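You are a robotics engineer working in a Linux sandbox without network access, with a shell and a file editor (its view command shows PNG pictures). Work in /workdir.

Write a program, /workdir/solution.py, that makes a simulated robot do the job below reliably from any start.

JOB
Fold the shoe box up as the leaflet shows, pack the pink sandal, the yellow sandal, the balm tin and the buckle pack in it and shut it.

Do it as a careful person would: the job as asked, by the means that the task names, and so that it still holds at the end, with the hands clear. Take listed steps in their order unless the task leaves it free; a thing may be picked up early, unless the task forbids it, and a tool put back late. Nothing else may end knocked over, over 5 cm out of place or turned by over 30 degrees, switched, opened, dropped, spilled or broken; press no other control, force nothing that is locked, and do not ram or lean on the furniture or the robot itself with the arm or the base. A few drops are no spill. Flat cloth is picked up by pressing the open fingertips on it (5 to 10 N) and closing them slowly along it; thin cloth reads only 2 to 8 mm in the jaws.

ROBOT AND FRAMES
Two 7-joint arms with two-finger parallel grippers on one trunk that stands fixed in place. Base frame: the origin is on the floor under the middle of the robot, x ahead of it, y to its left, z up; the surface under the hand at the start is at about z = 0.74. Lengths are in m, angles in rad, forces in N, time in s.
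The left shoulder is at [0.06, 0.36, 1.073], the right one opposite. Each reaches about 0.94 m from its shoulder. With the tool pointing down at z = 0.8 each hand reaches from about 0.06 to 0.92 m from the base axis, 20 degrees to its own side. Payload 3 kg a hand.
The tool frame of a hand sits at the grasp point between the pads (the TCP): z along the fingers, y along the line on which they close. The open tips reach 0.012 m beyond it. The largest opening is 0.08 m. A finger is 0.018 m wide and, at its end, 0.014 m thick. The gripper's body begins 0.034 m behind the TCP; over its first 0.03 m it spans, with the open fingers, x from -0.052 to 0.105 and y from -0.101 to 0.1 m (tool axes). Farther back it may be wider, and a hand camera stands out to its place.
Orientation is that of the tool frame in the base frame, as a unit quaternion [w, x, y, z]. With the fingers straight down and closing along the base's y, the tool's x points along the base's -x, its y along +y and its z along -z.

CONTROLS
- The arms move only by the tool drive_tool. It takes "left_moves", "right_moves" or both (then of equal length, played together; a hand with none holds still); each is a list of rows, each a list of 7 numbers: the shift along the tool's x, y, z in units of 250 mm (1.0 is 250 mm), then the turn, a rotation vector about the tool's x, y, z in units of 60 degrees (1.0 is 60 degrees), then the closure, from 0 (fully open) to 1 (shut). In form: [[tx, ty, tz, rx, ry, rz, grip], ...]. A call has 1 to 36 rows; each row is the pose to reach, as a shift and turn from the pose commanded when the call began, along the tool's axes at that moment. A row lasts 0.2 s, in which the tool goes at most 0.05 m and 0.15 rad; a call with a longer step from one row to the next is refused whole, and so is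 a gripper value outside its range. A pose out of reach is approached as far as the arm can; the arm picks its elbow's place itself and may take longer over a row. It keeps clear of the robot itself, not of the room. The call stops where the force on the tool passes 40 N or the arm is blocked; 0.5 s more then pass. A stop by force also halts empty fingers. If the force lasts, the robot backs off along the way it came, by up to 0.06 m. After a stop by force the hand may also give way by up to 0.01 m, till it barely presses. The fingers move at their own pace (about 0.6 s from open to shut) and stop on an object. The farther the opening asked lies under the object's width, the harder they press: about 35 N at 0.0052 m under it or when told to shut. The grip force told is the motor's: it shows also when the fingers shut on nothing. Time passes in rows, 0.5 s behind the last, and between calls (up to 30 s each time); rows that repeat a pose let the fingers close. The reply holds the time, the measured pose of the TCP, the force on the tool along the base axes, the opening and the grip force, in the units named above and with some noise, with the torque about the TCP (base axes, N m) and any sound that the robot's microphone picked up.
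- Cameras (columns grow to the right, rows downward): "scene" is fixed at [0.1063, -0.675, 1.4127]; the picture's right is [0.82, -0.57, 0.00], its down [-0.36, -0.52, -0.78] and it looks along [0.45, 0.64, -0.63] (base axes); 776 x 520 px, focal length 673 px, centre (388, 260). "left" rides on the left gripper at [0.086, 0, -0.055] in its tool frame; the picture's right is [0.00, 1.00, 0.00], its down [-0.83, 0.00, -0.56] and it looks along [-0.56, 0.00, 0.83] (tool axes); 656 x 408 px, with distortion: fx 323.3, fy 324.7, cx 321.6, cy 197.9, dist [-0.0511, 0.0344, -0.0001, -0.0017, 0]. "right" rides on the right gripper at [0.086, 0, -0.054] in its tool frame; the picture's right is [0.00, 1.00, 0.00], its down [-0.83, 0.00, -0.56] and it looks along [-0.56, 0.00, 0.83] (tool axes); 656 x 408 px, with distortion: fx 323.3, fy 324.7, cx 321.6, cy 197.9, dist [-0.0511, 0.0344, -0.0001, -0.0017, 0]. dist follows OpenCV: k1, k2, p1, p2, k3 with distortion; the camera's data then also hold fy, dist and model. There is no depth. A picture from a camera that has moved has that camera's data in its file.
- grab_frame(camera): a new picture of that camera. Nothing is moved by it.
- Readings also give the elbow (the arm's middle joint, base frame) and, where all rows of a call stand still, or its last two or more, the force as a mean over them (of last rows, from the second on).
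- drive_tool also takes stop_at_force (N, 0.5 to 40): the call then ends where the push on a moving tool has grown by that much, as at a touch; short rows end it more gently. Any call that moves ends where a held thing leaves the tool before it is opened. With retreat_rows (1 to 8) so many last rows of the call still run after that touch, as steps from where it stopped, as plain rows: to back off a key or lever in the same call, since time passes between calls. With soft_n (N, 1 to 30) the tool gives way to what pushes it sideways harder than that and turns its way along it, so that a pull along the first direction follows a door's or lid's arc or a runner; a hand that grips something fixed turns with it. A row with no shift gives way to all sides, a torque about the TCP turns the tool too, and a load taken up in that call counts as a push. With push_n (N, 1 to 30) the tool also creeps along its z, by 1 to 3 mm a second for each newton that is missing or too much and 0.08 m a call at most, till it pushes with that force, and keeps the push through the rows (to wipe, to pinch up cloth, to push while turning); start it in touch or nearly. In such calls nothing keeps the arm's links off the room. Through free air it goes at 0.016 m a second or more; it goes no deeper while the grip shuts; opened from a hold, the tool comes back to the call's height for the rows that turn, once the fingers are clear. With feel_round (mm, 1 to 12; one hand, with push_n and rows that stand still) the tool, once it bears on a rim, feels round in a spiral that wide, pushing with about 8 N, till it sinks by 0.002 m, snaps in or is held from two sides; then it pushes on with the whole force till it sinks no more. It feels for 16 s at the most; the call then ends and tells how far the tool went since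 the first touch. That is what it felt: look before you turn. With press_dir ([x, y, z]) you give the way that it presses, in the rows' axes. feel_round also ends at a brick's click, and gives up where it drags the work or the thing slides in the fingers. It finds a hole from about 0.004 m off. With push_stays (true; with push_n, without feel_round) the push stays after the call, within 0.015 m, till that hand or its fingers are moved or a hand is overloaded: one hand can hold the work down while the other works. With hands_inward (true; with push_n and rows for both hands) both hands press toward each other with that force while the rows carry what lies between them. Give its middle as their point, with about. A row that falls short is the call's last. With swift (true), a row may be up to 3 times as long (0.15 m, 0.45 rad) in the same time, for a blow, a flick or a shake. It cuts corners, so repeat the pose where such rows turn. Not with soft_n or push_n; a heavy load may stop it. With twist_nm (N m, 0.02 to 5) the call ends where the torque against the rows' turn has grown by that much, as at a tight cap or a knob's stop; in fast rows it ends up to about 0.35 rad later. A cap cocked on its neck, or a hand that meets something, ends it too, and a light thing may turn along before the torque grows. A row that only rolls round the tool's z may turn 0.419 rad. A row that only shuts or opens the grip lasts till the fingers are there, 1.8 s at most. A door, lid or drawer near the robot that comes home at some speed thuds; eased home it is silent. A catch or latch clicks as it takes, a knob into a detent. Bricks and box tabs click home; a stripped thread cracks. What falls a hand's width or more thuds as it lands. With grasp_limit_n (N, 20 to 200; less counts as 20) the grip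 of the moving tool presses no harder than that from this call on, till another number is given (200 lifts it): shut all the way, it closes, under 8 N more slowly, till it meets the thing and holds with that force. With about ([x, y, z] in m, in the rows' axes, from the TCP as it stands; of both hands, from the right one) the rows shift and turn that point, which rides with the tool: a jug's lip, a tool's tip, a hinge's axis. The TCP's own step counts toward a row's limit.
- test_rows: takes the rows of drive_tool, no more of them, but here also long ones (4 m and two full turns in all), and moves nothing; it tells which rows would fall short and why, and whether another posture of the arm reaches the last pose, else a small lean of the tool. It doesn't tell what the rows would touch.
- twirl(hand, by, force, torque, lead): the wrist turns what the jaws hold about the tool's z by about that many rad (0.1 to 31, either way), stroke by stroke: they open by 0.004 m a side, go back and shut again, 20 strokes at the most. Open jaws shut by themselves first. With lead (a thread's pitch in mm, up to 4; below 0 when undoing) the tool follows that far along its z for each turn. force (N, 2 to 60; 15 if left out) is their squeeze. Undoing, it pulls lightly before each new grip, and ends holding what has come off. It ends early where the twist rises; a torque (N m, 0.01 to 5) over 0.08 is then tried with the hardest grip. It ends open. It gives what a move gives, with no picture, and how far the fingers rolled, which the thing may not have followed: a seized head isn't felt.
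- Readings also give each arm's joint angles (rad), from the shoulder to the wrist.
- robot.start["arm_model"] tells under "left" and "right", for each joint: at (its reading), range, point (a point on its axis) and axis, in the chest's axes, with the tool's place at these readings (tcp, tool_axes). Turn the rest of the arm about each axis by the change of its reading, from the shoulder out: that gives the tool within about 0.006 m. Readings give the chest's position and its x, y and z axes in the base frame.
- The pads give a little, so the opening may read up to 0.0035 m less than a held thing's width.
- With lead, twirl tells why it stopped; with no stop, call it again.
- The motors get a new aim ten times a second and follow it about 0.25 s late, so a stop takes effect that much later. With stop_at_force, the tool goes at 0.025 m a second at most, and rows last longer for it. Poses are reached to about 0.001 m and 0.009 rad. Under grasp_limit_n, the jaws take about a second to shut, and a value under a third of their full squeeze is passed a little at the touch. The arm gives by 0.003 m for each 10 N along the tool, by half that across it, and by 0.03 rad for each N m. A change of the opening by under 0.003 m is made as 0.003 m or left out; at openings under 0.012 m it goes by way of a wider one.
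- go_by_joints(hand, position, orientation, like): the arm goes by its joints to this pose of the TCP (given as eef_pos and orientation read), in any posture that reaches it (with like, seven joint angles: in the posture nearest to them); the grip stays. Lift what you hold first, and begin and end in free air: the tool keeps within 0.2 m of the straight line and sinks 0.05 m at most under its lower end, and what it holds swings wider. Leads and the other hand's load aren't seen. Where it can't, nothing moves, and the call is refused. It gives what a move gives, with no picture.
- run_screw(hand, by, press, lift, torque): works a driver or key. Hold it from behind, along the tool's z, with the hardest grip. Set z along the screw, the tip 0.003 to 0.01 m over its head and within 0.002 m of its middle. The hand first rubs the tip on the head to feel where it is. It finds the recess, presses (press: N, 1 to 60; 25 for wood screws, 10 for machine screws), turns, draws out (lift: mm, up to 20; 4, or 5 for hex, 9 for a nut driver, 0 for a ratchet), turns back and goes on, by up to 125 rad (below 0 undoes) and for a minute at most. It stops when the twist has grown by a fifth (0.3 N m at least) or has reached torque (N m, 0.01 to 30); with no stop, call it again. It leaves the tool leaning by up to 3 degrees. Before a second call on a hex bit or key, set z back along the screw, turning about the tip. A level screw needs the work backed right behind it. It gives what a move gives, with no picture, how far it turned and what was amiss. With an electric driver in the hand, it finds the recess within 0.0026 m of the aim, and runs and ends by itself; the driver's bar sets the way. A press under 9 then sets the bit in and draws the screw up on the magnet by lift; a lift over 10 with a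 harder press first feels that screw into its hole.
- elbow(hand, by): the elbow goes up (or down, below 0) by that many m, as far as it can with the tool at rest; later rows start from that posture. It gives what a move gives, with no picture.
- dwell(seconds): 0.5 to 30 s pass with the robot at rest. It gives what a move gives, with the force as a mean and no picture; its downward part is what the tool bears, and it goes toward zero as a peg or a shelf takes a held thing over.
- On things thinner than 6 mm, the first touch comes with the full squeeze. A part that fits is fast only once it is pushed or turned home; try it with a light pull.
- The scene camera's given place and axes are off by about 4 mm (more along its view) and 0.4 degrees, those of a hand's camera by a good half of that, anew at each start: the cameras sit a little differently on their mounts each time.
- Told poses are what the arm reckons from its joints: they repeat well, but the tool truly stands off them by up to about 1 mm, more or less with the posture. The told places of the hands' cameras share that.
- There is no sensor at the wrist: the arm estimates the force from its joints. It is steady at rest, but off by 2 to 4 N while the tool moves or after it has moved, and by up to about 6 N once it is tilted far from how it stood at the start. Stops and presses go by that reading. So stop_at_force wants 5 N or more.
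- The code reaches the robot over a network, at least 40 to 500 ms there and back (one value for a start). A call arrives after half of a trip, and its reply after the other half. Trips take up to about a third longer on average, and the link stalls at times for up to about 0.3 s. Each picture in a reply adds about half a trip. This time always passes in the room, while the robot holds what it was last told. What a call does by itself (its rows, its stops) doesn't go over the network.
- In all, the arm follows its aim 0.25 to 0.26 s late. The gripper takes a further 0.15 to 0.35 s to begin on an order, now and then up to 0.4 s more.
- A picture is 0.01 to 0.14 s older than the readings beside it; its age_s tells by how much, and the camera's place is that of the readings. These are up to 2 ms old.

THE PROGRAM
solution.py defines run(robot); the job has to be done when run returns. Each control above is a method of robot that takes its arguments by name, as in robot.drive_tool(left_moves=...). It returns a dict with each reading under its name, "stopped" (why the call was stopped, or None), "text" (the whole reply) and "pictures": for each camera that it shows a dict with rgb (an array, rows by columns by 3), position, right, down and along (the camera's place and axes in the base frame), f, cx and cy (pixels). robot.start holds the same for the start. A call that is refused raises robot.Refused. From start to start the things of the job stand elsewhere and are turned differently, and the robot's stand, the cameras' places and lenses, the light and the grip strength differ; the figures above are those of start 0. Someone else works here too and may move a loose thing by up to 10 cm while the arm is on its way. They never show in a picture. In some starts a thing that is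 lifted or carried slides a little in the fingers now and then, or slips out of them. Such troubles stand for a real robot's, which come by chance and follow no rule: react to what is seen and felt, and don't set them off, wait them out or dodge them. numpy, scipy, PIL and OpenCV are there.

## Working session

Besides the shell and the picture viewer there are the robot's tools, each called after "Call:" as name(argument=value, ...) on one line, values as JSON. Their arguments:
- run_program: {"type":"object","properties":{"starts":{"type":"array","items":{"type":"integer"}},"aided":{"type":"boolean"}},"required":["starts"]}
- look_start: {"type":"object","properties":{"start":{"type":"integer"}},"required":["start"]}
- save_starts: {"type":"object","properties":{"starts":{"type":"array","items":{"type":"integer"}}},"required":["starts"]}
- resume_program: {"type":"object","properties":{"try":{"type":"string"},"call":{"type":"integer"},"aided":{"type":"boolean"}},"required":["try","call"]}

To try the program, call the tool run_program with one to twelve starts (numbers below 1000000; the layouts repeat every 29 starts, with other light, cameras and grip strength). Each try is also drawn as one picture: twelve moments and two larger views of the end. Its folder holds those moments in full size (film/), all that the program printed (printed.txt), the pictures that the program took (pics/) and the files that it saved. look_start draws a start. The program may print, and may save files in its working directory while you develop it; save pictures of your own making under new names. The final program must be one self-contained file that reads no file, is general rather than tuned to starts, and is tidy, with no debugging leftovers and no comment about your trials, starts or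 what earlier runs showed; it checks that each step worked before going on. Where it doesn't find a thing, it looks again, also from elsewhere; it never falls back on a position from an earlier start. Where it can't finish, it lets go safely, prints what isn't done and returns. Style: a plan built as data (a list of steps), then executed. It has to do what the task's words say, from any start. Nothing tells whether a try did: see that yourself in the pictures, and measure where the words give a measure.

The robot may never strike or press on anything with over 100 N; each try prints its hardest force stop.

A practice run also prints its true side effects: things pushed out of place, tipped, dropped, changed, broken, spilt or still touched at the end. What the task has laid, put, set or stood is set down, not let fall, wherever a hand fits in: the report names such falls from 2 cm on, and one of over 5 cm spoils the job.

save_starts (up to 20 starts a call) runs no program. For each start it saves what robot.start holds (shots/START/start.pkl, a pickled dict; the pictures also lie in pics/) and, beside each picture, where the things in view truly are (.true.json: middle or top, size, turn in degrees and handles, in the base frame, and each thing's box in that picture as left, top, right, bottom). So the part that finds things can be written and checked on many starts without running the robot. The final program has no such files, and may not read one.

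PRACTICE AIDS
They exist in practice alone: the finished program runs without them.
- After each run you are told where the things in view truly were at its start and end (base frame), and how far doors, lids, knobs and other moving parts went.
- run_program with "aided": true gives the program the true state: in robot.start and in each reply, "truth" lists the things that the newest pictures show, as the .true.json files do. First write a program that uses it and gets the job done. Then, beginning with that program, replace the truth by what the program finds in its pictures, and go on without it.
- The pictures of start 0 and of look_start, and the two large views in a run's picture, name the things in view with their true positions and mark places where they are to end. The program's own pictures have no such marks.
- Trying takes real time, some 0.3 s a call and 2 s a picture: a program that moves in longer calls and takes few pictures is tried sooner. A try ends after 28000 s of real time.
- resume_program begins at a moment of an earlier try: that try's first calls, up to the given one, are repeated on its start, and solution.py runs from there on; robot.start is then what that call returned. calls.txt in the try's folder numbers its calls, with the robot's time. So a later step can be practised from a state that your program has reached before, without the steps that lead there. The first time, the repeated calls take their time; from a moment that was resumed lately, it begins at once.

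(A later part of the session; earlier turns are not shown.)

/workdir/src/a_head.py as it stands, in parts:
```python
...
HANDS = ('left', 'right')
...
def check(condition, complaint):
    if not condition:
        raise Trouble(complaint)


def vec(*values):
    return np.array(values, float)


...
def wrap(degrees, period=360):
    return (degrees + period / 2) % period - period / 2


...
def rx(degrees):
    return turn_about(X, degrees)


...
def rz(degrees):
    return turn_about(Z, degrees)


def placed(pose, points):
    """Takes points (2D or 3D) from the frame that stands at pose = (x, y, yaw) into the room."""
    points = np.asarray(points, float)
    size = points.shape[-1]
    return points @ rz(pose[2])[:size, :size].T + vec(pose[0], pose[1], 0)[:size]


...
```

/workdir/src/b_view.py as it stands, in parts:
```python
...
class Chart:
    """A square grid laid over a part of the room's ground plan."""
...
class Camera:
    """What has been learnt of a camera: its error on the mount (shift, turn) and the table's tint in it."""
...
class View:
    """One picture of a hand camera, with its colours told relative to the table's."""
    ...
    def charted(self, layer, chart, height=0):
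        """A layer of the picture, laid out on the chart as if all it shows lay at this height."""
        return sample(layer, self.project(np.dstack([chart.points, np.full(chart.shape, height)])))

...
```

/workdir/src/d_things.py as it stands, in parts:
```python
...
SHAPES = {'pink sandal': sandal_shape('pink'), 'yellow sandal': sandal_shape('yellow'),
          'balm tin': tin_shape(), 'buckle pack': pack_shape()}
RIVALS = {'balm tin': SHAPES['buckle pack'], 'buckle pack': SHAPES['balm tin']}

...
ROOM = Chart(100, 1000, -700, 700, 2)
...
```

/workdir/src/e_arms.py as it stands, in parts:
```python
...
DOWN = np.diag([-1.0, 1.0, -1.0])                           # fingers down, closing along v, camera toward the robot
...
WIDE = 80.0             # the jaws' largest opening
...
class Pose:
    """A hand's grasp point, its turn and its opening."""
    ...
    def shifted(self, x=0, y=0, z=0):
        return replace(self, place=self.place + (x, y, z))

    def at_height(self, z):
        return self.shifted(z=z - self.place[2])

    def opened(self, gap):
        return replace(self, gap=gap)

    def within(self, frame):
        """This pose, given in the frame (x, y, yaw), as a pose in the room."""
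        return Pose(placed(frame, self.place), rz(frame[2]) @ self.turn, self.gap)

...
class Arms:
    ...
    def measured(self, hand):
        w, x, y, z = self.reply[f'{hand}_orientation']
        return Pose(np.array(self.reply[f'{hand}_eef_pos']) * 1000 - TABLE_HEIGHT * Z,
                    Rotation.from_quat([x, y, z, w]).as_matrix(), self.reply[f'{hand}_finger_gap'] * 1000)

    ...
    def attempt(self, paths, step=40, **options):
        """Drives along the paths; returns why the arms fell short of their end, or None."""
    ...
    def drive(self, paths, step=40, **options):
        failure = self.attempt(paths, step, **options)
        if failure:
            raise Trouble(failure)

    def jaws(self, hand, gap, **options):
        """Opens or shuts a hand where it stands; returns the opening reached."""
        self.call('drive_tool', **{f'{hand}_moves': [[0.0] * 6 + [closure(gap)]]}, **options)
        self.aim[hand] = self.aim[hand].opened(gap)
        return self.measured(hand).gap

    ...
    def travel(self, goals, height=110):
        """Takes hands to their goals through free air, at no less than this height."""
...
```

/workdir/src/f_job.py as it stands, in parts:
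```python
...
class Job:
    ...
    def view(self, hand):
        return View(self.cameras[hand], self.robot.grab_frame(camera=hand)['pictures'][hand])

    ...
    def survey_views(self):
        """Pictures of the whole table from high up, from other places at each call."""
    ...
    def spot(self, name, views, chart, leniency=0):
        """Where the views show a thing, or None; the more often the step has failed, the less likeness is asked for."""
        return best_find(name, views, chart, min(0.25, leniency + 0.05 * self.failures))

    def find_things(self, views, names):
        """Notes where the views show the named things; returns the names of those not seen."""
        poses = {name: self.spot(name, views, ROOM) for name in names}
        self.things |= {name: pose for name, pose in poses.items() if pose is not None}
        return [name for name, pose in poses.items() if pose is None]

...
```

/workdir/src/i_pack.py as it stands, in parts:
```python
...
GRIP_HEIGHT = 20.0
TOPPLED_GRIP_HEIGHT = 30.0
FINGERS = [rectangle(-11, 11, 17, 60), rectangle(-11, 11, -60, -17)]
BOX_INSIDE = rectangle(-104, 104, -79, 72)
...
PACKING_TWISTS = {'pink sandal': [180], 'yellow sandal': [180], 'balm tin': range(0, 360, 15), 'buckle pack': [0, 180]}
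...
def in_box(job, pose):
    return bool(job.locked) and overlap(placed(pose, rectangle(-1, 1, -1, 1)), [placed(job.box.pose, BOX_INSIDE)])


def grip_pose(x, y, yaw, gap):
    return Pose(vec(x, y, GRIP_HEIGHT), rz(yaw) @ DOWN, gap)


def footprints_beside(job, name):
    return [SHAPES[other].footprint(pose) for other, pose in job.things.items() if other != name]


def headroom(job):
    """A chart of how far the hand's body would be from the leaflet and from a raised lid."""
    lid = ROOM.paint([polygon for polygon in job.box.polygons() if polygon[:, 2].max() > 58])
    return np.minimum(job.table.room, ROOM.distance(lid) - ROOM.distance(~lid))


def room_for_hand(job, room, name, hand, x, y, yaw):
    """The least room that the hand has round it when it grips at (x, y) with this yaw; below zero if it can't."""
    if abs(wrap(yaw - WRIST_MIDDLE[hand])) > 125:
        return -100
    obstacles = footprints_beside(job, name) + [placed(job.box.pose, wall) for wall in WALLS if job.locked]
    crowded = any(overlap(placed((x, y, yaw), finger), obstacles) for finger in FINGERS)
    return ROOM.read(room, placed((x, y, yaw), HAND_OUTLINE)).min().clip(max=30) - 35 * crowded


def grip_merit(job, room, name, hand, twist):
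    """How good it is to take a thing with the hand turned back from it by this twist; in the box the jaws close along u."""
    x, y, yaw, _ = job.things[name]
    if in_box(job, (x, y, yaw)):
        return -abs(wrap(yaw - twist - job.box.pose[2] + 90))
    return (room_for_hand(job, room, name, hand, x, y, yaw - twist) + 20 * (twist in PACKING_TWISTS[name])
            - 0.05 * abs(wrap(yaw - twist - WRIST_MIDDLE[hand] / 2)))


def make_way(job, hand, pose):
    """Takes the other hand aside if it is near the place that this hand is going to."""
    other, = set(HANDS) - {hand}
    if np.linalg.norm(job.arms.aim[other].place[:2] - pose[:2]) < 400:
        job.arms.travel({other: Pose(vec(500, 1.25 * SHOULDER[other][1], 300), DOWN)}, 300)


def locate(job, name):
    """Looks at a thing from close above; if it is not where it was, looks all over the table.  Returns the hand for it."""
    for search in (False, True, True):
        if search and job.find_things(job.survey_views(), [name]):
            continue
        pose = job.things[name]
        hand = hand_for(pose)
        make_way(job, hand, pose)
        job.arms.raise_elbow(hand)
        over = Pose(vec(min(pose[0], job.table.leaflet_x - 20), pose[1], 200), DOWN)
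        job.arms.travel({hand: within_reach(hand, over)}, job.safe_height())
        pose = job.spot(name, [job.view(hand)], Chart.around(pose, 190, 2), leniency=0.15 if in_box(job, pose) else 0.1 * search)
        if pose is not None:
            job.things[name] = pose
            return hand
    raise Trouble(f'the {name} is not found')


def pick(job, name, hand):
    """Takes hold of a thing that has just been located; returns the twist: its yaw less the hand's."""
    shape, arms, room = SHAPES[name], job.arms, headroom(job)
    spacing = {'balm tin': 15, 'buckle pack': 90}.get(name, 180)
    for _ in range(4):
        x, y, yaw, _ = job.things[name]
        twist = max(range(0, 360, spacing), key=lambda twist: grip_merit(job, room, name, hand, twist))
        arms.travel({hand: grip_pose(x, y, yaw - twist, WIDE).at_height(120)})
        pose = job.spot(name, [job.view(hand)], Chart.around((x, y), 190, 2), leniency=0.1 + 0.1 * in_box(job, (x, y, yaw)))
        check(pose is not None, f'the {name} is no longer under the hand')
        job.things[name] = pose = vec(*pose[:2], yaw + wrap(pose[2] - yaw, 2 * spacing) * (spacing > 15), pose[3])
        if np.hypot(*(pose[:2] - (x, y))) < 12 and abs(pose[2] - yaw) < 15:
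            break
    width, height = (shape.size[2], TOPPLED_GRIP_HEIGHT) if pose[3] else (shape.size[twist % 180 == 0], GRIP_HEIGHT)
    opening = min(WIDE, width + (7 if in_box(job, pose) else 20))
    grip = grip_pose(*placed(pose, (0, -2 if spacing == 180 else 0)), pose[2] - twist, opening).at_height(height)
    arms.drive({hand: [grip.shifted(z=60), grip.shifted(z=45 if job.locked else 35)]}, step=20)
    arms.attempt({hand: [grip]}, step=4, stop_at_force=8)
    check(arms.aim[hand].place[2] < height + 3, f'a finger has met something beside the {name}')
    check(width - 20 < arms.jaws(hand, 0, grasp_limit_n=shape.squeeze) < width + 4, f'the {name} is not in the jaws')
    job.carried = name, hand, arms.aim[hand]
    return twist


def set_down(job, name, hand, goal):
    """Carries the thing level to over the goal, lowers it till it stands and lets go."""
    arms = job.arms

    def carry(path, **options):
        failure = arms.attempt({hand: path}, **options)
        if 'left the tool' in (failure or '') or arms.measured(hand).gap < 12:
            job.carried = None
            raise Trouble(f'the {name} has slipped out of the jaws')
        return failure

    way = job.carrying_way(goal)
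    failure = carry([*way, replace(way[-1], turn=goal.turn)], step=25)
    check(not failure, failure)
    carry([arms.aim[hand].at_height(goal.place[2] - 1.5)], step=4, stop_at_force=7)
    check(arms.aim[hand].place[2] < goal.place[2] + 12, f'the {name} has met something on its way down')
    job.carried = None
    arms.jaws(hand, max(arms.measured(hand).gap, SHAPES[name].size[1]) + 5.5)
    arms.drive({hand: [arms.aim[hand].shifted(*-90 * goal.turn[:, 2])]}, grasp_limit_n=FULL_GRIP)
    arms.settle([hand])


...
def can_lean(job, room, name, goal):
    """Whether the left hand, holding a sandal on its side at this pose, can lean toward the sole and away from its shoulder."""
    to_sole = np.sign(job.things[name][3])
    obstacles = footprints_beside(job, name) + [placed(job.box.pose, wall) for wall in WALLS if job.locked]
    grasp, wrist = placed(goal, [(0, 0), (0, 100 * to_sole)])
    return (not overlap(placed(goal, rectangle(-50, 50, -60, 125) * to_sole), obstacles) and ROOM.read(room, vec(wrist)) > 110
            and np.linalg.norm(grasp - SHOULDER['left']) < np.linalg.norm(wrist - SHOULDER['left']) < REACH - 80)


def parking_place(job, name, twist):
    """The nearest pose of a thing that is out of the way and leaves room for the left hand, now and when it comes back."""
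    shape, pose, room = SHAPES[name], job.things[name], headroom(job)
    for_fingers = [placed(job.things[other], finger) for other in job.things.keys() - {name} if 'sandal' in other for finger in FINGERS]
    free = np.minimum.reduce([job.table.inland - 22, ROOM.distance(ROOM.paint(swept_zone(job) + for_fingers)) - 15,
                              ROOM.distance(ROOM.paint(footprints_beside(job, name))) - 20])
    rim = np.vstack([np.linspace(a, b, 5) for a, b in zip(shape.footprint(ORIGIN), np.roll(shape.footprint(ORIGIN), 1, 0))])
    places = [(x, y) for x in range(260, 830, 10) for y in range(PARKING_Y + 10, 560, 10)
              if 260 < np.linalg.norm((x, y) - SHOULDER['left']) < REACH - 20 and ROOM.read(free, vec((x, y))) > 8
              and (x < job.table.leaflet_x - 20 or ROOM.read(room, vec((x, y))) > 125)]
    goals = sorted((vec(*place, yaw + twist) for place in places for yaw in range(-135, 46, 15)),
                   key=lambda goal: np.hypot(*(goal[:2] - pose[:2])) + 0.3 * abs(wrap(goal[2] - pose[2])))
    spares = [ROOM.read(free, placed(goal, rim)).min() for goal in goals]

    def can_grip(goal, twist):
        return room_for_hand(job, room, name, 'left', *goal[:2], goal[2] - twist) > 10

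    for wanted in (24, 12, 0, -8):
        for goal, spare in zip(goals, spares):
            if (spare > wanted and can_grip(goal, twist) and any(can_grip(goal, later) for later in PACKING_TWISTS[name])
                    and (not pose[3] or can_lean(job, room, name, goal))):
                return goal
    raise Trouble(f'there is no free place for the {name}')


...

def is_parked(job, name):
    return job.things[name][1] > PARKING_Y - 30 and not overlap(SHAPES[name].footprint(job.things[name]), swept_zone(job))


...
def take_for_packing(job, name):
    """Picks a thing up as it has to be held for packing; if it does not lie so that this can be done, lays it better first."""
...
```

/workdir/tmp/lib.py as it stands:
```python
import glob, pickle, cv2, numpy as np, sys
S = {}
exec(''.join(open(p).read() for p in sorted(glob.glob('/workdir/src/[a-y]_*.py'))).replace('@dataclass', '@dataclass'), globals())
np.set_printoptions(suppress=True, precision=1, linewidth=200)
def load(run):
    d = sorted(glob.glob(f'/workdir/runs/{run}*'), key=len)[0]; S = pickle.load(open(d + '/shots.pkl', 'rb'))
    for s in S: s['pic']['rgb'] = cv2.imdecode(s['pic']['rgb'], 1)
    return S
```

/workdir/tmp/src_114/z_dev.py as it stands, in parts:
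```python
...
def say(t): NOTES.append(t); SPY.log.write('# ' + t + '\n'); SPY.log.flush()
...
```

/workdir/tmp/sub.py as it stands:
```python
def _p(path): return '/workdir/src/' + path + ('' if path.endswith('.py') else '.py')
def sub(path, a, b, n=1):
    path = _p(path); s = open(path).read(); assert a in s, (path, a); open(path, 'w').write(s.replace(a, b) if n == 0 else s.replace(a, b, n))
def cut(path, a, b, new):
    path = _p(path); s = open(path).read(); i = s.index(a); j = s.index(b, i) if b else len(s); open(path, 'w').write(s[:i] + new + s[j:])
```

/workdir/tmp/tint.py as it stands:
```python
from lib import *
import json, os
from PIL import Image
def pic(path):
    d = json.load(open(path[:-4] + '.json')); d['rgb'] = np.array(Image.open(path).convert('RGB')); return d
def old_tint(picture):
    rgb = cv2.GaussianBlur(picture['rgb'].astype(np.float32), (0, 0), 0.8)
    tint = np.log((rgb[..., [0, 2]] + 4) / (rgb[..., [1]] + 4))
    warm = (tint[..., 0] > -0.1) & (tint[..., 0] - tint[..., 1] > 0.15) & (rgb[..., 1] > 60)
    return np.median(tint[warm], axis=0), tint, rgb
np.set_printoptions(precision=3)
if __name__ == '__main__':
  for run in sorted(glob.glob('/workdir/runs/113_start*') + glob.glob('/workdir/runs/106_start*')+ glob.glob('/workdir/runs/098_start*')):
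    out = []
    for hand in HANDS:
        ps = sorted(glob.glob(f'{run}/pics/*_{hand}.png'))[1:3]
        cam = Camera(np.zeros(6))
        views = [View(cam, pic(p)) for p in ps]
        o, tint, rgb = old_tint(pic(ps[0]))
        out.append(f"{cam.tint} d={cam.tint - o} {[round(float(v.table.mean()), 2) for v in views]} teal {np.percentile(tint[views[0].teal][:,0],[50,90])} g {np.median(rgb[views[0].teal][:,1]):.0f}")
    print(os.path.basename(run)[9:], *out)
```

```bash
cd /workdir/tmp && python3 - <<'E'
from sub import *
sub('i_pack', "TOPPLED_GRIP_HEIGHT = 30.0\n", "")
cut('i_pack', "def grip_pose(", "def footprints_beside", '''def grip_on(name, pose, twist):
    """The hand's pose on a thing, turned back from it by the twist, with the jaws as wide as the thing.

    Lengthwise, a sandal is taken by its two front straps, which needs no room beside it."""
    size = SHAPES[name].size
    if name not in SANDALS:
        point, width = (0, 0, GRIP_HEIGHT), size[twist % 180 == 0]
    elif pose[3]:
        point, width = (0, 0, 30), size[2]
    elif twist % 180:
        point, width = (16.5, -2, 30), 47
    else:
        point, width = (0, -2, GRIP_HEIGHT), size[1]
    return Pose(vec(*point), rz(-twist) @ DOWN, width).within(pose)


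''')
sub('i_pack', "- 35 * crowded", "- 50 * crowded")
sub('i_pack', '''    return (room_for_hand(job, room, name, hand, x, y, yaw - twist) + 20 * (twist in PACKING_TWISTS[name])
            - 0.05''', '''    return (room_for_hand(job, room, name, hand, x, y, yaw - twist) + 20 * (twist in PACKING_TWISTS[name])
            - 22 * (name in SANDALS and twist % 180 > 0) - 0.05''')
cut('i_pack', "def locate(job", "        pose = job.things[name]\n", '''def locate(job, name):
    """Looks at a thing from close above and returns the hand for it; a search first notes anew where all the things lie."""
    for search in (job.failures > 1, True, True):
        if search and name in job.find_things(job.survey_views(), job.things):
            continue
''')
cut('i_pack', "def pick(job", "def set_down", '''def pick(job, name, hand):
    """Takes hold of a thing that has just been located; returns the twist: its yaw less the hand's."""
    shape, arms, room = SHAPES[name], job.arms, headroom(job)
    for _ in range(4):
        before = job.things[name]
        twists = range(0, 360, 15 if shape.turns == 1 else 180 if before[3] else 90)
        twist = max(twists, key=lambda twist: grip_merit(job, room, name, hand, twist))
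        arms.travel({hand: grip_on(name, before, twist).at_height(120).opened(WIDE)})
        pose = job.spot(name, [job.view(hand)], Chart.around(before, 190, 2), leniency=0.1 + 0.1 * in_box(job, before))
        check(pose is not None, f'the {name} is no longer under the hand')
        pose[2] = before[2] + wrap(pose[2] - before[2], 360 if name in SANDALS else 180)
        job.things[name] = pose
        if all(np.abs(pose - before) < (10, 10, 15, 1)):
            break
    grip = grip_on(name, pose, twist)
    around = grip.opened(min(WIDE, grip.gap + (7 if in_box(job, pose) else 20)))
    arms.drive({hand: [around.shifted(z=60), around.shifted(z=45 if job.locked else 35)]}, step=20)
    arms.attempt({hand: [around]}, step=4, stop_at_force=8)
    check(arms.aim[hand].place[2] < grip.place[2] + 3, f'a finger has met something beside the {name}')
    check(-20 < arms.jaws(hand, 0, grasp_limit_n=shape.squeeze) - grip.gap < 4, f'the {name} is not in the jaws')
    job.carried = name, hand, arms.aim[hand]
    return twist


''')
sub('i_pack', "[placed(job.things[other], finger) for other in job.things.keys() - {name} if 'sandal' in other for finger in FINGERS]",
 "[placed(job.things[other], finger) for other in job.things.keys() & SANDALS - {name} for finger in FINGERS]")
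cut('i_pack', "    to_sole = np.sign(job.things[name][3])\n    release", "def is_parked", '''    to_sole = np.sign(job.things[name][3])
    upright = vec(*goal, 0)
    leaning = Pose(vec(0, -20 * to_sole, 37), rx(-33 * to_sole) @ rz(-twist) @ DOWN).within(goal)
    make_way(job, hand, goal)
    set_down(job, name, hand, leaning if to_sole else grip_on(name, upright, twist))
    job.things[name] = upright


''')
sub('d_things', "RIVALS = {", "SANDALS = {'pink sandal', 'yellow sandal'}\nRIVALS = {")
E
cd .. && cat > tmp/x_crowd.py <<'E'
def tell(job, name, tag):
    t = SPY.fresh.get(name)
    say(f'   {tag} {name} est {job.things[name]} true ' + (f"{np.array(t['centre']) * 1000} yaw {t['yaw']} tilt {t['tilt']}" if t else '?'))
_gm = grip_merit; FORCE = {}
def grip_merit(job, room, name, hand, twist): return _gm(job, room, name, hand, twist) + 60 * (name in FORCE and twist % 180 == 90)
def crowd(job, name, target, side):
    """lay name beside target, and forget that"""
    locate(job, target); FORCE[name] = 1
    hand = locate(job, name); old = job.things[name].copy(); twist = pick(job, name, hand); FORCE.clear(); tell(job, name, f'twist {twist} gap {job.arms.measured(hand).gap:.1f}')
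    t = job.things[target]; side = 1 if placed(t, (0, 50))[1] > t[1] else -1
    yaw = min((t[2], t[2] + 180), key=lambda a: abs(wrap(a - twist + 50)))
    goal = vec(*placed(t, (0, side * (SHAPES[name].size[1] / 2 + 27))), yaw, 0)
    set_down(job, name, hand, grip_on(name, goal, twist)); job.things[name] = old
def take(job, name):
    take_for_packing(job, name); tell(job, name, f'taken gap {job.arms.measured("left").gap:.1f}'); set_aside(job, name, 'left', 180)
_set_aside = set_aside
def set_aside(job, name, hand, twist):
    tell(job, name, f'aside twist {twist} gap {job.arms.measured(hand).gap:.1f}'); _set_aside(job, name, hand, twist)
PLAN = PLAN[:2] + [('crowd', crowd, 'buckle pack', 'pink sandal', 1), ('take', take, 'pink sandal'), ('crowd', crowd, 'pink sandal', 'yellow sandal', 1), ('take', take, 'yellow sandal')]
E
./build.py extra=tmp/x_crowd.py
```

```text
(no output)
```

Call:
run_program(starts=[21,9,13], aided=true)

```text
start 21: the program ran to its end; ended at 496 s after 211 calls; force stops 0; side effects: none; picture: runs/123_start21/film.png
truly, at the start (base frame, m): shoe box middle [0.343, 0.026, 0.741], turned -176.0 degrees; pink sandal middle [0.406, 0.333, 0.76], turned 70.0 degrees; shoe box inside top [0.343, 0.024, 0.743], turned -176.0 degrees; yellow sandal middle [0.489, -0.4, 0.76], turned 79.0 degrees; balm tin middle [0.612, 0.285, 0.75], turned -44.0 degrees; buckle pack middle [0.389, -0.369, 0.751], turned 1.0 degrees; shoe box left lid wing middle [0.478, -0.176, 0.741], turned to 0.0 degrees (shut 90.0, open 0.0); shoe box left back ear middle [0.481, -0.07, 0.741], turned to 0.0 degrees (shut 90.0, open 0.0); box leaflet middle [0.683, -0.011, 0.873], turned -101.0 degrees; shoe box lid flap middle [0.364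, -0.277, 0.741], turned to 0.0 degrees (shut 90.0, open 0.0); shoe box lid middle [0.357, -0.181, 0.741], turned to 0.0 degrees (shut 90.0, open 0.0); shoe box left front ear middle [0.467, 0.142, 0.741], turned to -0.0 degrees (shut 90.0, open 0.0); shoe box back wall middle [0.351, -0.08, 0.741], turned to -0.0 degrees (shut 90.0, open 0.0); shoe box left side middle [0.474, 0.035, 0.741], turned to 0.0 degrees (shut 90.0, open 0.0); shoe box right lid wing middle [0.237, -0.192, 0.741], turned to 0.0 degrees (shut 90.0, open 0.0); guide pin middle [0.517, -0.565, 0.782], turned -90.0 degrees
truly, at the end (base frame, m): shoe box middle [0.343, 0.026, 0.741], turned -176.0 degrees; pink sandal middle [0.276, 0.454, 0.76], turned 45.0 degrees; shoe box inside top [0.343, 0.024, 0.743], turned -176.0 degrees; yellow sandal middle [0.602, 0.419, 0.76], turned 107.0 degrees; balm tin middle [0.612, 0.285, 0.75], turned -44.0 degrees; buckle pack middle [0.522, 0.38, 0.751], turned 102.0 degrees; shoe box left front ear middle [0.467, 0.142, 0.742], turned to 0.0 degrees (shut 90.0, open 0.0); shoe box inner wall middle [0.332, 0.187, 0.742], turned to -0.0 degrees (shut 90.0, open 0.0); guide pin middle [0.517, -0.565, 0.782], turned -90.0 degrees; shoe box wall top middle [0.334, 0.16, 0.742], turned to -0.0 degrees (shut 90.0, open 0.0); guide pin middle [0.477, -0.565, 0.782], turned -90.0 degrees; lock pin middle [0.435, -0.565, 0.774], turned -90.0 degrees; shoe box front wall middle [0.336, 0.132, 0.742], turned to 0.0 degrees (shut 90.0, open 0.0); lock pin middle [0.389, -0.565, 0.774], turned -90.0 degrees; shoe box left side middle [0.474, 0.035, 0.742], turned to 0.0 degrees (shut 90.0, open 0.0); box leaflet middle [0.683, -0.011, 0.873], turned -101.0 degrees
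truly, parts that move: shoe box left lid wing turns from 90 (shut) to 0 (open) degrees: 0 at the start, 0 to 0 on the way, 0 at the end; shoe box left back ear turns from 90 (shut) to 0 (open) degrees: 0 at the start, 0 to 0 on the way, 0 at the end; shoe box lid flap turns from 90 (shut) to 0 (open) degrees: 0 at the start, 0 to 0 on the way, 0 at the end; shoe box lid turns from 90 (shut) to 0 (open) degrees: 0 at the start, 0 to 0 on the way, 0 at the end; shoe box left front ear turns from 90 (shut) to 0 (open) degrees: -0 at the start, -0 to -0 on the way, 0 at the end; shoe box back wall turns from 90 (shut) to 0 (open) degrees: -0 at the start, -0 to -0 on the way, -0 at the end; shoe box left side turns from 90 (shut) to 0 (open) degrees: 0 at the start, 0 to 0 on the way, 0 at the end; shoe box right lid wing turns from 90 (shut) to 0 (open) degrees: 0 at the start, 0 to 0 on the way, 0 at the end
END in step 5, 4 troubles, 460s real

start 9: the program ran to its end; ended at 498 s after 219 calls; force stops 0; side effects: none; picture: runs/123_start9/film.png
truly, at the start (base frame, m): shoe box middle [0.53, 0.037, 0.742], turned -172.0 degrees; pink sandal middle [0.432, 0.278, 0.76], turned 83.0 degrees; shoe box inside top [0.53, 0.035, 0.743], turned -172.0 degrees; yellow sandal middle [0.364, -0.37, 0.76], turned -143.0 degrees; balm tin middle [0.409, 0.412, 0.75], turned 54.0 degrees; buckle pack middle [0.462, -0.437, 0.751], turned -94.0 degrees; shoe box lid flap middle [0.57, -0.265, 0.741], turned to 0.0 degrees (shut 90.0, open 0.0); shoe box left lid wing middle [0.678, -0.156, 0.742], turned to 0.0 degrees (shut 90.0, open 0.0); shoe box lid middle [0.557, -0.169, 0.741], turned to 0.0 degrees (shut 90.0, open 0.0); shoe box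 inner wall middle [0.509, 0.197, 0.741], turned to 0.0 degrees (shut 90.0, open 0.0); shoe box left back ear middle [0.674, -0.051, 0.742], turned to 0.0 degrees (shut 90.0, open 0.0); shoe box back wall middle [0.544, -0.069, 0.742], turned to -0.0 degrees (shut 90.0, open 0.0); shoe box wall top middle [0.512, 0.17, 0.742], turned to 0.0 degrees (shut 90.0, open 0.0); shoe box front wall middle [0.516, 0.142, 0.742], turned to 0.0 degrees (shut 90.0, open 0.0); shoe box right lid wing middle [0.438, -0.188, 0.741], turned to 0.0 degrees (shut 90.0, open 0.0); shoe box left front ear middle [0.646, 0.16, 0.742], turned to 0.0 degrees (shut 90.0, open 0.0)
truly, at the end (base frame, m): shoe box middle [0.53, 0.037, 0.742], turned -172.0 degrees; pink sandal middle [0.78, 0.408, 0.76], turned 1.0 degrees; shoe box inside top [0.53, 0.035, 0.743], turned -172.0 degrees; yellow sandal middle [0.317, 0.379, 0.76], turned 106.0 degrees; balm tin middle [0.409, 0.412, 0.75], turned 54.0 degrees; buckle pack middle [0.639, 0.381, 0.751], turned 135.0 degrees; shoe box inner wall middle [0.509, 0.197, 0.742], turned to -0.0 degrees (shut 90.0, open 0.0); shoe box right front ear middle [0.386, 0.126, 0.742], turned to 0.0 degrees (shut 90.0, open 0.0); shoe box wall top middle [0.512, 0.17, 0.742], turned to -0.0 degrees (shut 90.0, open 0.0); shoe box front wall middle [0.516, 0.142, 0.742], turned to 0.0 degrees (shut 90.0, open 0.0); shoe box right side middle [0.4, 0.019, 0.742], turned to 0.0 degrees (shut 90.0, open 0.0); shoe box lid flap middle [0.57, -0.265, 0.741], turned to 0.0 degrees (shut 90.0, open 0.0); shoe box left front ear middle [0.646, 0.16, 0.742], turned to 0.0 degrees (shut 90.0, open 0.0); guide pin middle [0.567, -0.615, 0.782], turned -90.0 degrees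; guide pin middle [0.527, -0.615, 0.782], turned -90.0 degrees; lock pin middle [0.485, -0.615, 0.774], turned -90.0 degrees
truly, parts that move: shoe box lid flap turns from 90 (shut) to 0 (open) degrees: 0 at the start, 0 to 0 on the way, 0 at the end; shoe box left lid wing turns from 90 (shut) to 0 (open) degrees: 0 at the start, 0 to 0 on the way, 0 at the end; shoe box lid turns from 90 (shut) to 0 (open) degrees: 0 at the start, 0 to 0 on the way, 0 at the end; shoe box inner wall turns from 90 (shut) to 0 (open) degrees: 0 at the start, 0 to 0 on the way, -0 at the end; shoe box left back ear turns from 90 (shut) to 0 (open) degrees: 0 at the start, 0 to 0 on the way, 0 at the end; shoe box back wall turns from 90 (shut) to 0 (open) degrees: -0 at the start, -0 to -0 on the way, -0 at the end; shoe box wall top turns from 90 (shut) to 0 (open) degrees: 0 at the start, 0 to 0 on the way, -0 at the end; shoe box front wall turns from 90 (shut) to 0 (open) degrees: 0 at the start, 0 to 0 on the way, 0 at the end
END in step 5, 5 troubles, 464s real

start 13: the program ran to its end; ended at 727 s after 281 calls; force stops 0; side effects: bx buckles on the floor; bx buckles was dropped, not set down; buckle pack was let fall 68 cm into its place; picture: runs/123_start13/film.png
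truly, at the start (base frame, m): shoe box middle [0.667, 0.134, 0.741], turned 167.0 degrees; pink sandal middle [0.505, 0.386, 0.76], turned -158.0 degrees; shoe box inside top [0.666, 0.132, 0.743], turned 167.0 degrees; yellow sandal middle [0.644, -0.375, 0.76], turned -31.0 degrees; balm tin middle [0.67, 0.388, 0.75], turned 43.0 degrees; buckle pack middle [0.773, -0.283, 0.751], turned 179.0 degrees; shoe box right front ear middle [0.563, 0.267, 0.741], turned to -0.0 degrees (shut 90.0, open 0.0); shoe box right side middle [0.539, 0.163, 0.741], turned to 0.0 degrees (shut 90.0, open 0.0); shoe box lid flap middle [0.6, -0.163, 0.741], turned to 0.0 degrees (shut 90.0, open 0.0); shoe box right lid wing middle [0.502, -0.045, 0.741], turned to 0.0 degrees (shut 90.0, open 0.0); shoe box right back ear middle [0.516, 0.06, 0.741], turned to 0.0 degrees (shut 90.0, open 0.0); shoe box front wall middle [0.69, 0.237, 0.741], turned to -0.0 degrees (shut 90.0, open 0.0); shoe box wall top middle [0.696, 0.265, 0.741], turned to -0.0 degrees (shut 90.0, open 0.0); shoe box lid middle [0.621, -0.068, 0.741], turned to 0.0 degrees (shut 90.0, open 0.0); shoe box inner wall middle [0.702, 0.291, 0.741], turned to -0.0 degrees (shut 90.0, open 0.0); shoe box back wall middle [0.643, 0.03, 0.741], turned to -0.0 degrees (shut 90.0, open 0.0)
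truly, at the end (base frame, m): shoe box middle [0.667, 0.134, 0.741], turned 167.0 degrees; pink sandal middle [0.505, 0.386, 0.76], turned -158.0 degrees; shoe box inside top [0.667, 0.133, 0.743], turned 167.0 degrees; yellow sandal middle [0.801, 0.41, 0.76], turned 152.0 degrees; balm tin middle [0.669, 0.43, 0.75], turned 58.0 degrees; shoe box inner wall middle [0.703, 0.292, 0.742], turned to -0.0 degrees (shut 90.0, open 0.0); shoe box lid flap middle [0.601, -0.162, 0.741], turned to 0.0 degrees (shut 90.0, open 0.0); shoe box wall top middle [0.697, 0.265, 0.742], turned to -0.0 degrees (shut 90.0, open 0.0); shoe box front wall middle [0.69, 0.238, 0.742], turned to 0.0 degrees (shut 90.0, open 0.0); shoe box lid middle [0.622, -0.068, 0.741], turned to 0.0 degrees (shut 90.0, open 0.0); shoe box right lid wing middle [0.503, -0.045, 0.742], turned to 0.0 degrees (shut 90.0, open 0.0); shoe box right front ear middle [0.563, 0.268, 0.742], turned to 0.0 degrees (shut 90.0, open 0.0); shoe box left front ear middle [0.819, 0.21, 0.742], turned to 0.0 degrees (shut 90.0, open 0.0); shoe box left lid wing middle [0.739, -0.097, 0.742], turned to 0.0 degrees (shut 90.0, open 0.0); shoe box back wall middle [0.644, 0.031, 0.741], turned to -0.0 degrees (shut 90.0, open 0.0); shoe box right side middle [0.539, 0.163, 0.742], turned to 0.0 degrees (shut 90.0, open 0.0)
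truly, parts that move: shoe box right front ear turns from 90 (shut) to 0 (open) degrees: -0 at the start, -0 to -0 on the way, 0 at the end; shoe box right side turns from 90 (shut) to 0 (open) degrees: 0 at the start, 0 to 0 on the way, 0 at the end; shoe box lid flap turns from 90 (shut) to 0 (open) degrees: 0 at the start, 0 to 0 on the way, 0 at the end; shoe box right lid wing turns from 90 (shut) to 0 (open) degrees: 0 at the start, 0 to 0 on the way, 0 at the end; shoe box right back ear turns from 90 (shut) to 0 (open) degrees: 0 at the start, 0 to 0 on the way, 0 at the end; shoe box front wall turns from 90 (shut) to 0 (open) degrees: -0 at the start, -0 to -0 on the way, 0 at the end; shoe box wall top turns from 90 (shut) to 0 (open) degrees: -0 at the start, -0 to -0 on the way, -0 at the end; shoe box lid turns from 90 (shut) to 0 (open) degrees: 0 at the start, 0 to 0 on the way, 0 at the end
FAILED in step 2, 9 troubles, 778s real
```

```bash
cd /workdir && for s in 21 9 13; do echo == $s; cat runs/123_start$s/notes.txt | cut -c1-150 | grep -v "hardest press"; done
```

```text
== 21
0 @0 0s find the blank and the things
   box [342.6  26.2   4. ] work [370.  56.  -2.] edge 198 margin 4
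1 @10 10s gather the things out of the way
   aside twist 180 gap 35.7 pink sandal est [404.8 333.3  69.8   0. ] true [406. 333. 760.] yaw 70.0 tilt 0
   aside twist 0 gap 37.0 yellow sandal est [ 487.2 -395.5   78.8    0. ] true [ 489. -400.  760.] yaw 79.0 tilt 0
   aside twist 180 gap 36.1 yellow sandal est [ 351.4 -113.8   90.8    0. ] true [ 353. -113.  763.] yaw 91.0 tilt 0
   aside twist 180 gap 33.1 buckle pack est [ 387.5 -367.   181.5    0. ] true [ 389. -369.  751.] yaw 1.0 tilt 0
   aside twist 180 gap 33.1 buckle pack est [ 352.3 -110.   179.2    0. ] true [ 352. -110.  754.] yaw 0.0 tilt 0
2 @75 177s crowd
   twist 270 gap 50.7 buckle pack est [609.9 370.7 181.5   0. ] true [610. 370. 751.] yaw 0.0 tilt 0
3 @88 202s take
>> take: a finger has met something beside the pink sandal
>> take: a finger has met something beside the pink sandal
   aside twist 90 gap 39.5 pink sandal est [479.3 370.4 102.    0. ] true [481. 370. 760.] yaw 105.0 tilt 0
   taken gap 35.5 pink sandal est [599.7 418.  107.2   0. ] true [601. 419. 760.] yaw 108.0 tilt 0
   aside twist 180 gap 35.5 pink sandal est [599.7 418.  107.2   0. ] true [601. 419. 760.] yaw 108.0 tilt 0
4 @140 320s crowd
   twist 90 gap 39.1 pink sandal est [599.3 421.4 103.5   0. ] true [602. 421. 760.] yaw 106.0 tilt 0
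5 @156 356s take
>> take: a finger has met something beside the yellow sandal
>> take: a finger has met something beside the yellow sandal
   aside twist 90 gap 40.3 yellow sandal est [316.2 419.8  40.5   0. ] true [316. 419. 760.] yaw 45.0 tilt 0
   taken gap 35.5 yellow sandal est [599.2 417.3 107.2   0. ] true [601. 417. 760.] yaw 108.0 tilt 0
   aside twist 180 gap 35.5 yellow sandal est [599.2 417.3 107.2   0. ] true [601. 417. 760.] yaw 108.0 tilt 0
END
== 9
0 @0 0s find the blank and the things
   box [529.8  36.5   7.5] work [472.  80.   0.] edge 248 margin 13
1 @10 10s gather the things out of the way
   aside twist 180 gap 35.3 pink sandal est [431.  276.8  82.5   0. ] true [432. 278. 760.] yaw 83.0 tilt 0
>> gather the things out of the way: the yellow sandal is not in the jaws
   aside twist 180 gap 35.7 yellow sandal est [ 357.5 -272.4  223.5    0. ] true [ 357. -272.  760.] yaw -136.0 tilt 0
   aside twist 180 gap 35.6 yellow sandal est [548.5 -96.9 180.8   0. ] true [547. -96. 763.] yaw -179.0 tilt 0
   aside twist 0 gap 33.0 buckle pack est [ 460.5 -437.1   85.5    0. ] true [ 462. -437.  751.] yaw -94.0 tilt 0
   aside twist 180 gap 33.0 buckle pack est [547.8 -99.2  89.2   0. ] true [548. -98. 754.] yaw -91.0 tilt 0
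2 @86 193s crowd
   twist 90 gap 50.8 buckle pack est [321.  331.8  60.8   0. ] true [321. 332. 751.] yaw -120.0 tilt 0
3 @102 223s take
>> take: a finger has met something beside the pink sandal
>> take: a finger has met something beside the pink sandal
   aside twist 90 gap 39.3 pink sandal est [609.  351.5 132.8   0. ] true [610. 351. 760.] yaw 136.0 tilt 0
   taken gap 35.6 pink sandal est [315.  366.3 107.2   0. ] true [317. 368. 760.] yaw 107.0 tilt 0
   aside twist 180 gap 35.6 pink sandal est [315.  366.3 107.2   0. ] true [317. 368. 760.] yaw 107.0 tilt 0
4 @154 344s crowd
   twist 90 gap 39.1 pink sandal est [315.2 369.6 104.2   0. ] true [316. 369. 760.] yaw 106.0 tilt 0
5 @167 376s take
>> take: a finger has met something beside the yellow sandal
>> take: a finger has met something beside the yellow sandal
   aside twist 270 gap 39.9 yellow sandal est [778.9 356.4 185.2   0. ] true [779. 362. 760.] yaw -180.0 tilt 0
   taken gap 35.7 yellow sandal est [531.4 434.  175.5   0. ] true [531. 436. 760.] yaw 176.0 tilt 0
   aside twist 180 gap 35.7 yellow sandal est [531.4 434.  175.5   0. ] true [531. 436. 760.] yaw 176.0 tilt 0
END
== 13
0 @0 0s find the blank and the things
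   box [667.  133.7 -12.9] work [636.  80.   6.] edge 448 margin 13
1 @10 10s gather the things out of the way
   aside twist 180 gap 34.3 yellow sandal est [ 643.8 -372.2  328.5    0. ] true [ 644. -375.  760.] yaw -31.0 tilt 0
   ! 20 set_down:1729 stopped in row 5 (right hand): the held thing left the tool; the commanded pose is now the measured one
>> gather the things out of the way: the yellow sandal has slipped out of the jaws
   aside twist 180 gap 34.3 yellow sandal est [ 646.6 -372.5  327.     0. ] true [ 647. -376.  760.] yaw -33.0 tilt 0
   aside twist 180 gap 34.7 yellow sandal est [570.   17.8 180.    0. ] true [566.  19. 763.] yaw -179.0 tilt 0
   aside twist 30 gap 46.9 balm tin est [671.1 387.8   0.    0. ] true [670. 388. 750.] yaw 43.0 tilt 0
   aside twist 0 gap 33.0 buckle pack est [ 771.  -283.7   -1.5    0. ] true [ 773. -283.  751.] yaw 179.0 tilt 0
   ! 70 set_down:1729 stopped in row 10 (right hand): the held thing left the tool; the commanded pose is now the measured one
>> gather the things out of the way: the buckle pack has slipped out of the jaws
   aside twist 0 gap 33.0 buckle pack est [ 712.7 -198.7   24.     0. ] true [ 714. -198.  751.] yaw -155.0 tilt 0
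   aside twist 180 gap 33.0 buckle pack est [569.4  16.9  90.    0. ] true [569.  20. 754.] yaw -89.0 tilt 0
   ! 110 set_down:1734 heard: thud
>> gather the things out of the way: the buckle pack is not found
2 @133 305s crowd
>> crowd: the buckle pack is not found
>> crowd: the buckle pack is not found
>> crowd: the buckle pack is not found
   ! 223 pick:1700 left hand out of reach, approached as far as the arm can: row 4 (row 4: the arm is stretched; short by 0.009 m and 0.017 rad)
>> crowd: a pose is out of reach
   ! 249 pick:1700 left hand out of reach, approached as far as the arm can: row 4 (row 4: the arm is stretched; short by 0.009 m and 0.017 rad)
>> crowd: a pose is out of reach
   ! 280 pick:1700 left hand out of reach, approached as far as the arm can: row 4 (row 4: the arm is stretched; short by 0.009 m and 0.0 rad)
>> crowd: a pose is out of reach
FAILED
```

```bash
cd /workdir && awk '/^(9[6-9]|10[0-9]|11[0-5]) /,0' runs/123_start13/log.txt | head -30 | cut -c1-120; sed -n 1722,1736p runs/123_start13/solution.py
```

```text
96 pic 25 right
97 207s survey_views:927 | l [-30.3 103.7 350.7] F[0.2 -0.8 0.7] g79.9 | r [77.1 -366.1 348.5] F[1.5 -0.6 0.9] g79.9 | q
98 pic 26 left
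99 pic 27 right
100 220s make_way:1672 | l [-30.3 103.6 350.5] F[-0.3 -1.6 0.6] g79.9 | r [-31.9 -606.7 300.9] F[1.1 0.9 0. ] g79.9 | q[
101 223s locate:1685 | l [-67.2 -135.5 200.4] F[-0. -1.2 0.1] g79.9 | r [-31.7 -606.5 300.8] F[1.6 -0.7 0.9] g79.9 | q[-
102 pic 28 left
103 226s pick:1700 | l [-67.6 -133.1 120.5] F[-0.6 -1.4 0.7] g79.9 | r [-31.7 -606.4 300.8] F[1.3 -0.2 -1.5] g79.9 | q[-
104 pic 29 left
105 228s pick:1709 | l [-68. -135.9 55.2] F[1.1 -2. 0.7] g53.7 | r [-31.7 -606.4 300.8] F[0.1 -0.6 -0.8] g79.9 | q[-0.1 
106 231s pick:1710 | l [-68.5 -135.8 19.6] F[0.6 -0.3 1.9] g53.7 | r [-31.7 -606.3 300.8] F[0.2 -0.6 -0.7] g79.9 | q[-0.
107 232s pick:1712 | l [-68.2 -136.9 19.8] F[0.5 -0.5 2.1] g33.0 | r [-31.7 -606.3 300.8] F[0.2 -0.5 -0.7] g79.9 | q[-0.
#    aside twist 180 gap 33.0 buckle pack est [569.4  16.9  90.    0. ] true [569.  20. 754.] yaw -89.0 tilt 0
108 238s set_down:1729 | l [-23. 371.6 87.9] F[-0.9 -1.3 0.1] g33.0 | r [-31.7 -606.2 300.9] F[2.2 -0.4 0.8] g79.9 | q[-
109 243s set_down:1731 | l [-23.2 371. 17.5] F[-0.6 -0.6 2.5] g33.0 | r [-31.7 -606.4 300.8] F[2.3 -0.6 0.7] g79.9 | q[-
110 244s set_down:1734 | l [-23.3 371. 17.5] F[-0.5 -0.7 2.4] g40.1 | r [-31.7 -606.3 300.8] F[2.4 -0.5 0.5] g79.9 | q[-
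   ! heard: thud
#    ! 110 set_down:1734 heard: thud
111 245s set_down:1735 | l [-23.7 370.8 107.1] F[0.9 1.2 -0.8] g40.1 | r [-31.6 -606.2 300.8] F[2.4 -1.6 0. ] g79.9 | q[
112 247s survey_views:927 | l [-23.7 372.6 340.2] F[0.4 -1.3 -2. ] g40.1 | r [-31.5 -606. 341.4] F[1.9 0.1 -1.3] g79.9 |
113 251s survey_views:927 | l [-276.8 62.3 390.5] F[1.8 -2. 0.2] g79.9 | r [-162.9 -441.3 390. ] F[1.7 -0.2 0.9] g79.9 |
114 pic 30 left
115 pic 31 right
116 253s survey_views:927 | l [-200. 125.8 340.4] F[-0.6 0.6 1.5] g79.9 | r [-66. -459.7 339.9] F[1.9 -1.5 -0.2] g79.9 |
117 pic 32 left
118 pic 33 right
119 264s survey_views:927 | l [-214.6 -31. 420.5] F[-0.1 0.1 -1. ] g79.9 | r [-147.6 -324.8 419.7] F[1.6 -1.5 -0.4] g79.
120 pic 34 left
121 pic 35 right
122 267s survey_views:927 | l [-160.2 216.6 379.2] F[-0.9 -1.9 0.5] g79.9 | r [10.6 -524.7 378.8] F[1.4 1.1 0.9] g79.9 |
        failure = arms.attempt({hand: path}, **options)
        if 'left the tool' in (failure or '') or arms.measured(hand).gap < 12:
            job.carried = None
            raise Trouble(f'the {name} has slipped out of the jaws')
        return failure

    way = job.carrying_way(goal)
    failure = carry([*way, replace(way[-1], turn=goal.turn)], step=25)
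    check(not failure, failure)
    carry([arms.aim[hand].at_height(goal.place[2] - 1.5)], step=4, stop_at_force=7)
    check(arms.aim[hand].place[2] < goal.place[2] + 12, f'the {name} has met something on its way down')
    job.carried = None
    arms.jaws(hand, max(arms.measured(hand).gap, SHAPES[name].size[1]) + 5.5)
    arms.drive({hand: [arms.aim[hand].shifted(*-90 * goal.turn[:, 2])]}, grasp_limit_n=FULL_GRIP)
    arms.settle([hand])
```

View /workdir/runs/123_start13/film.png

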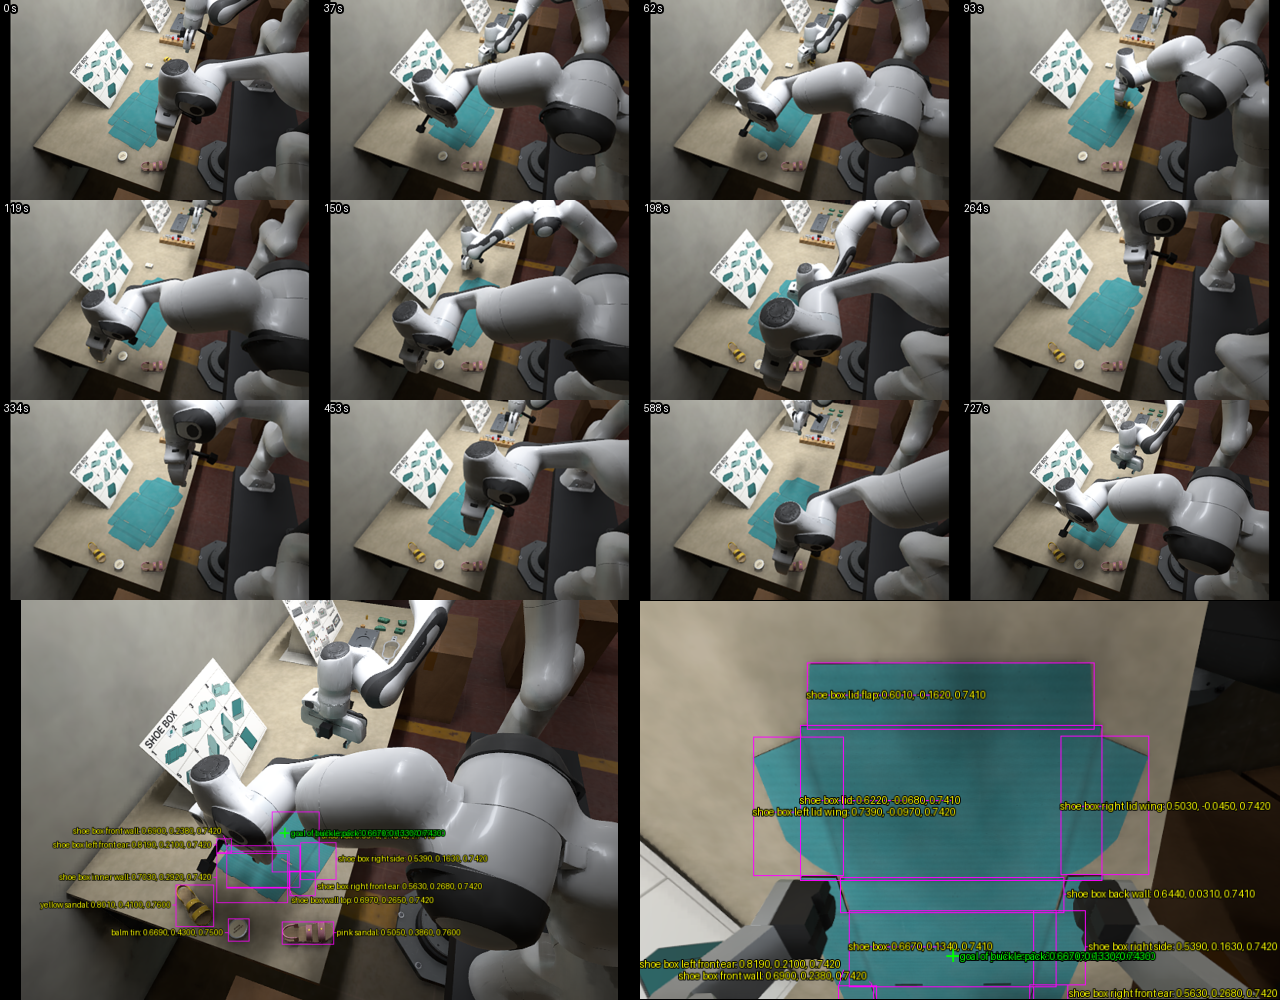

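```bash
cd /workdir/tmp && cat > table_view.py <<'E'
from tint import *
def survey_of(run):
    ps = [p for p in sorted(glob.glob(f'{run}/pics/*.png')) if not os.path.basename(p).startswith('000')][:6]
    cams = {h: Camera(np.zeros(6)) for h in HANDS}
    V = [View(cams[p.split('_')[-1][:-4]], pic(p)) for p in ps]
    return ps, V
if __name__ == '__main__':
    ps, V = survey_of(sys.argv[1]); rows = []
    for p, v in zip(ps[:4], V):
        if 'left' in p:
            rgb = pic(p)['rgb'][..., ::-1].astype(np.float32)
            a = v.charted(rgb, ROOM).astype(np.uint8); t = (v.charted(v.table, ROOM) * 255).astype(np.uint8)
            rows += [a[400:], cv2.cvtColor(t, cv2.COLOR_GRAY2BGR)[400:]]
    st = pickle.load(open(sys.argv[1] + '/states.pkl', 'rb'))['states'][1]['table']
    rows += [cv2.cvtColor(np.clip(st['inland'] * 4, 0, 255).astype(np.uint8), cv2.COLOR_GRAY2BGR)[400:], np.zeros_like(rows[0])]
    for r in rows:
        for y in (400, 500, 600): cv2.line(r, (0, (y + 700) // 2 - 400), (12, (y + 700) // 2 - 400), (0, 0, 255), 1)
        cv2.circle(r, ((727 - 100) // 2, (500 + 700) // 2 - 400), 4, (0, 0, 255), 1)
    cv2.imwrite('a.png', np.vstack([np.hstack(rows[i:i + 2]) for i in (0, 2, 4)]))
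E
python3 table_view.py /workdir/runs/123_start13
```

```text
(no output)
```

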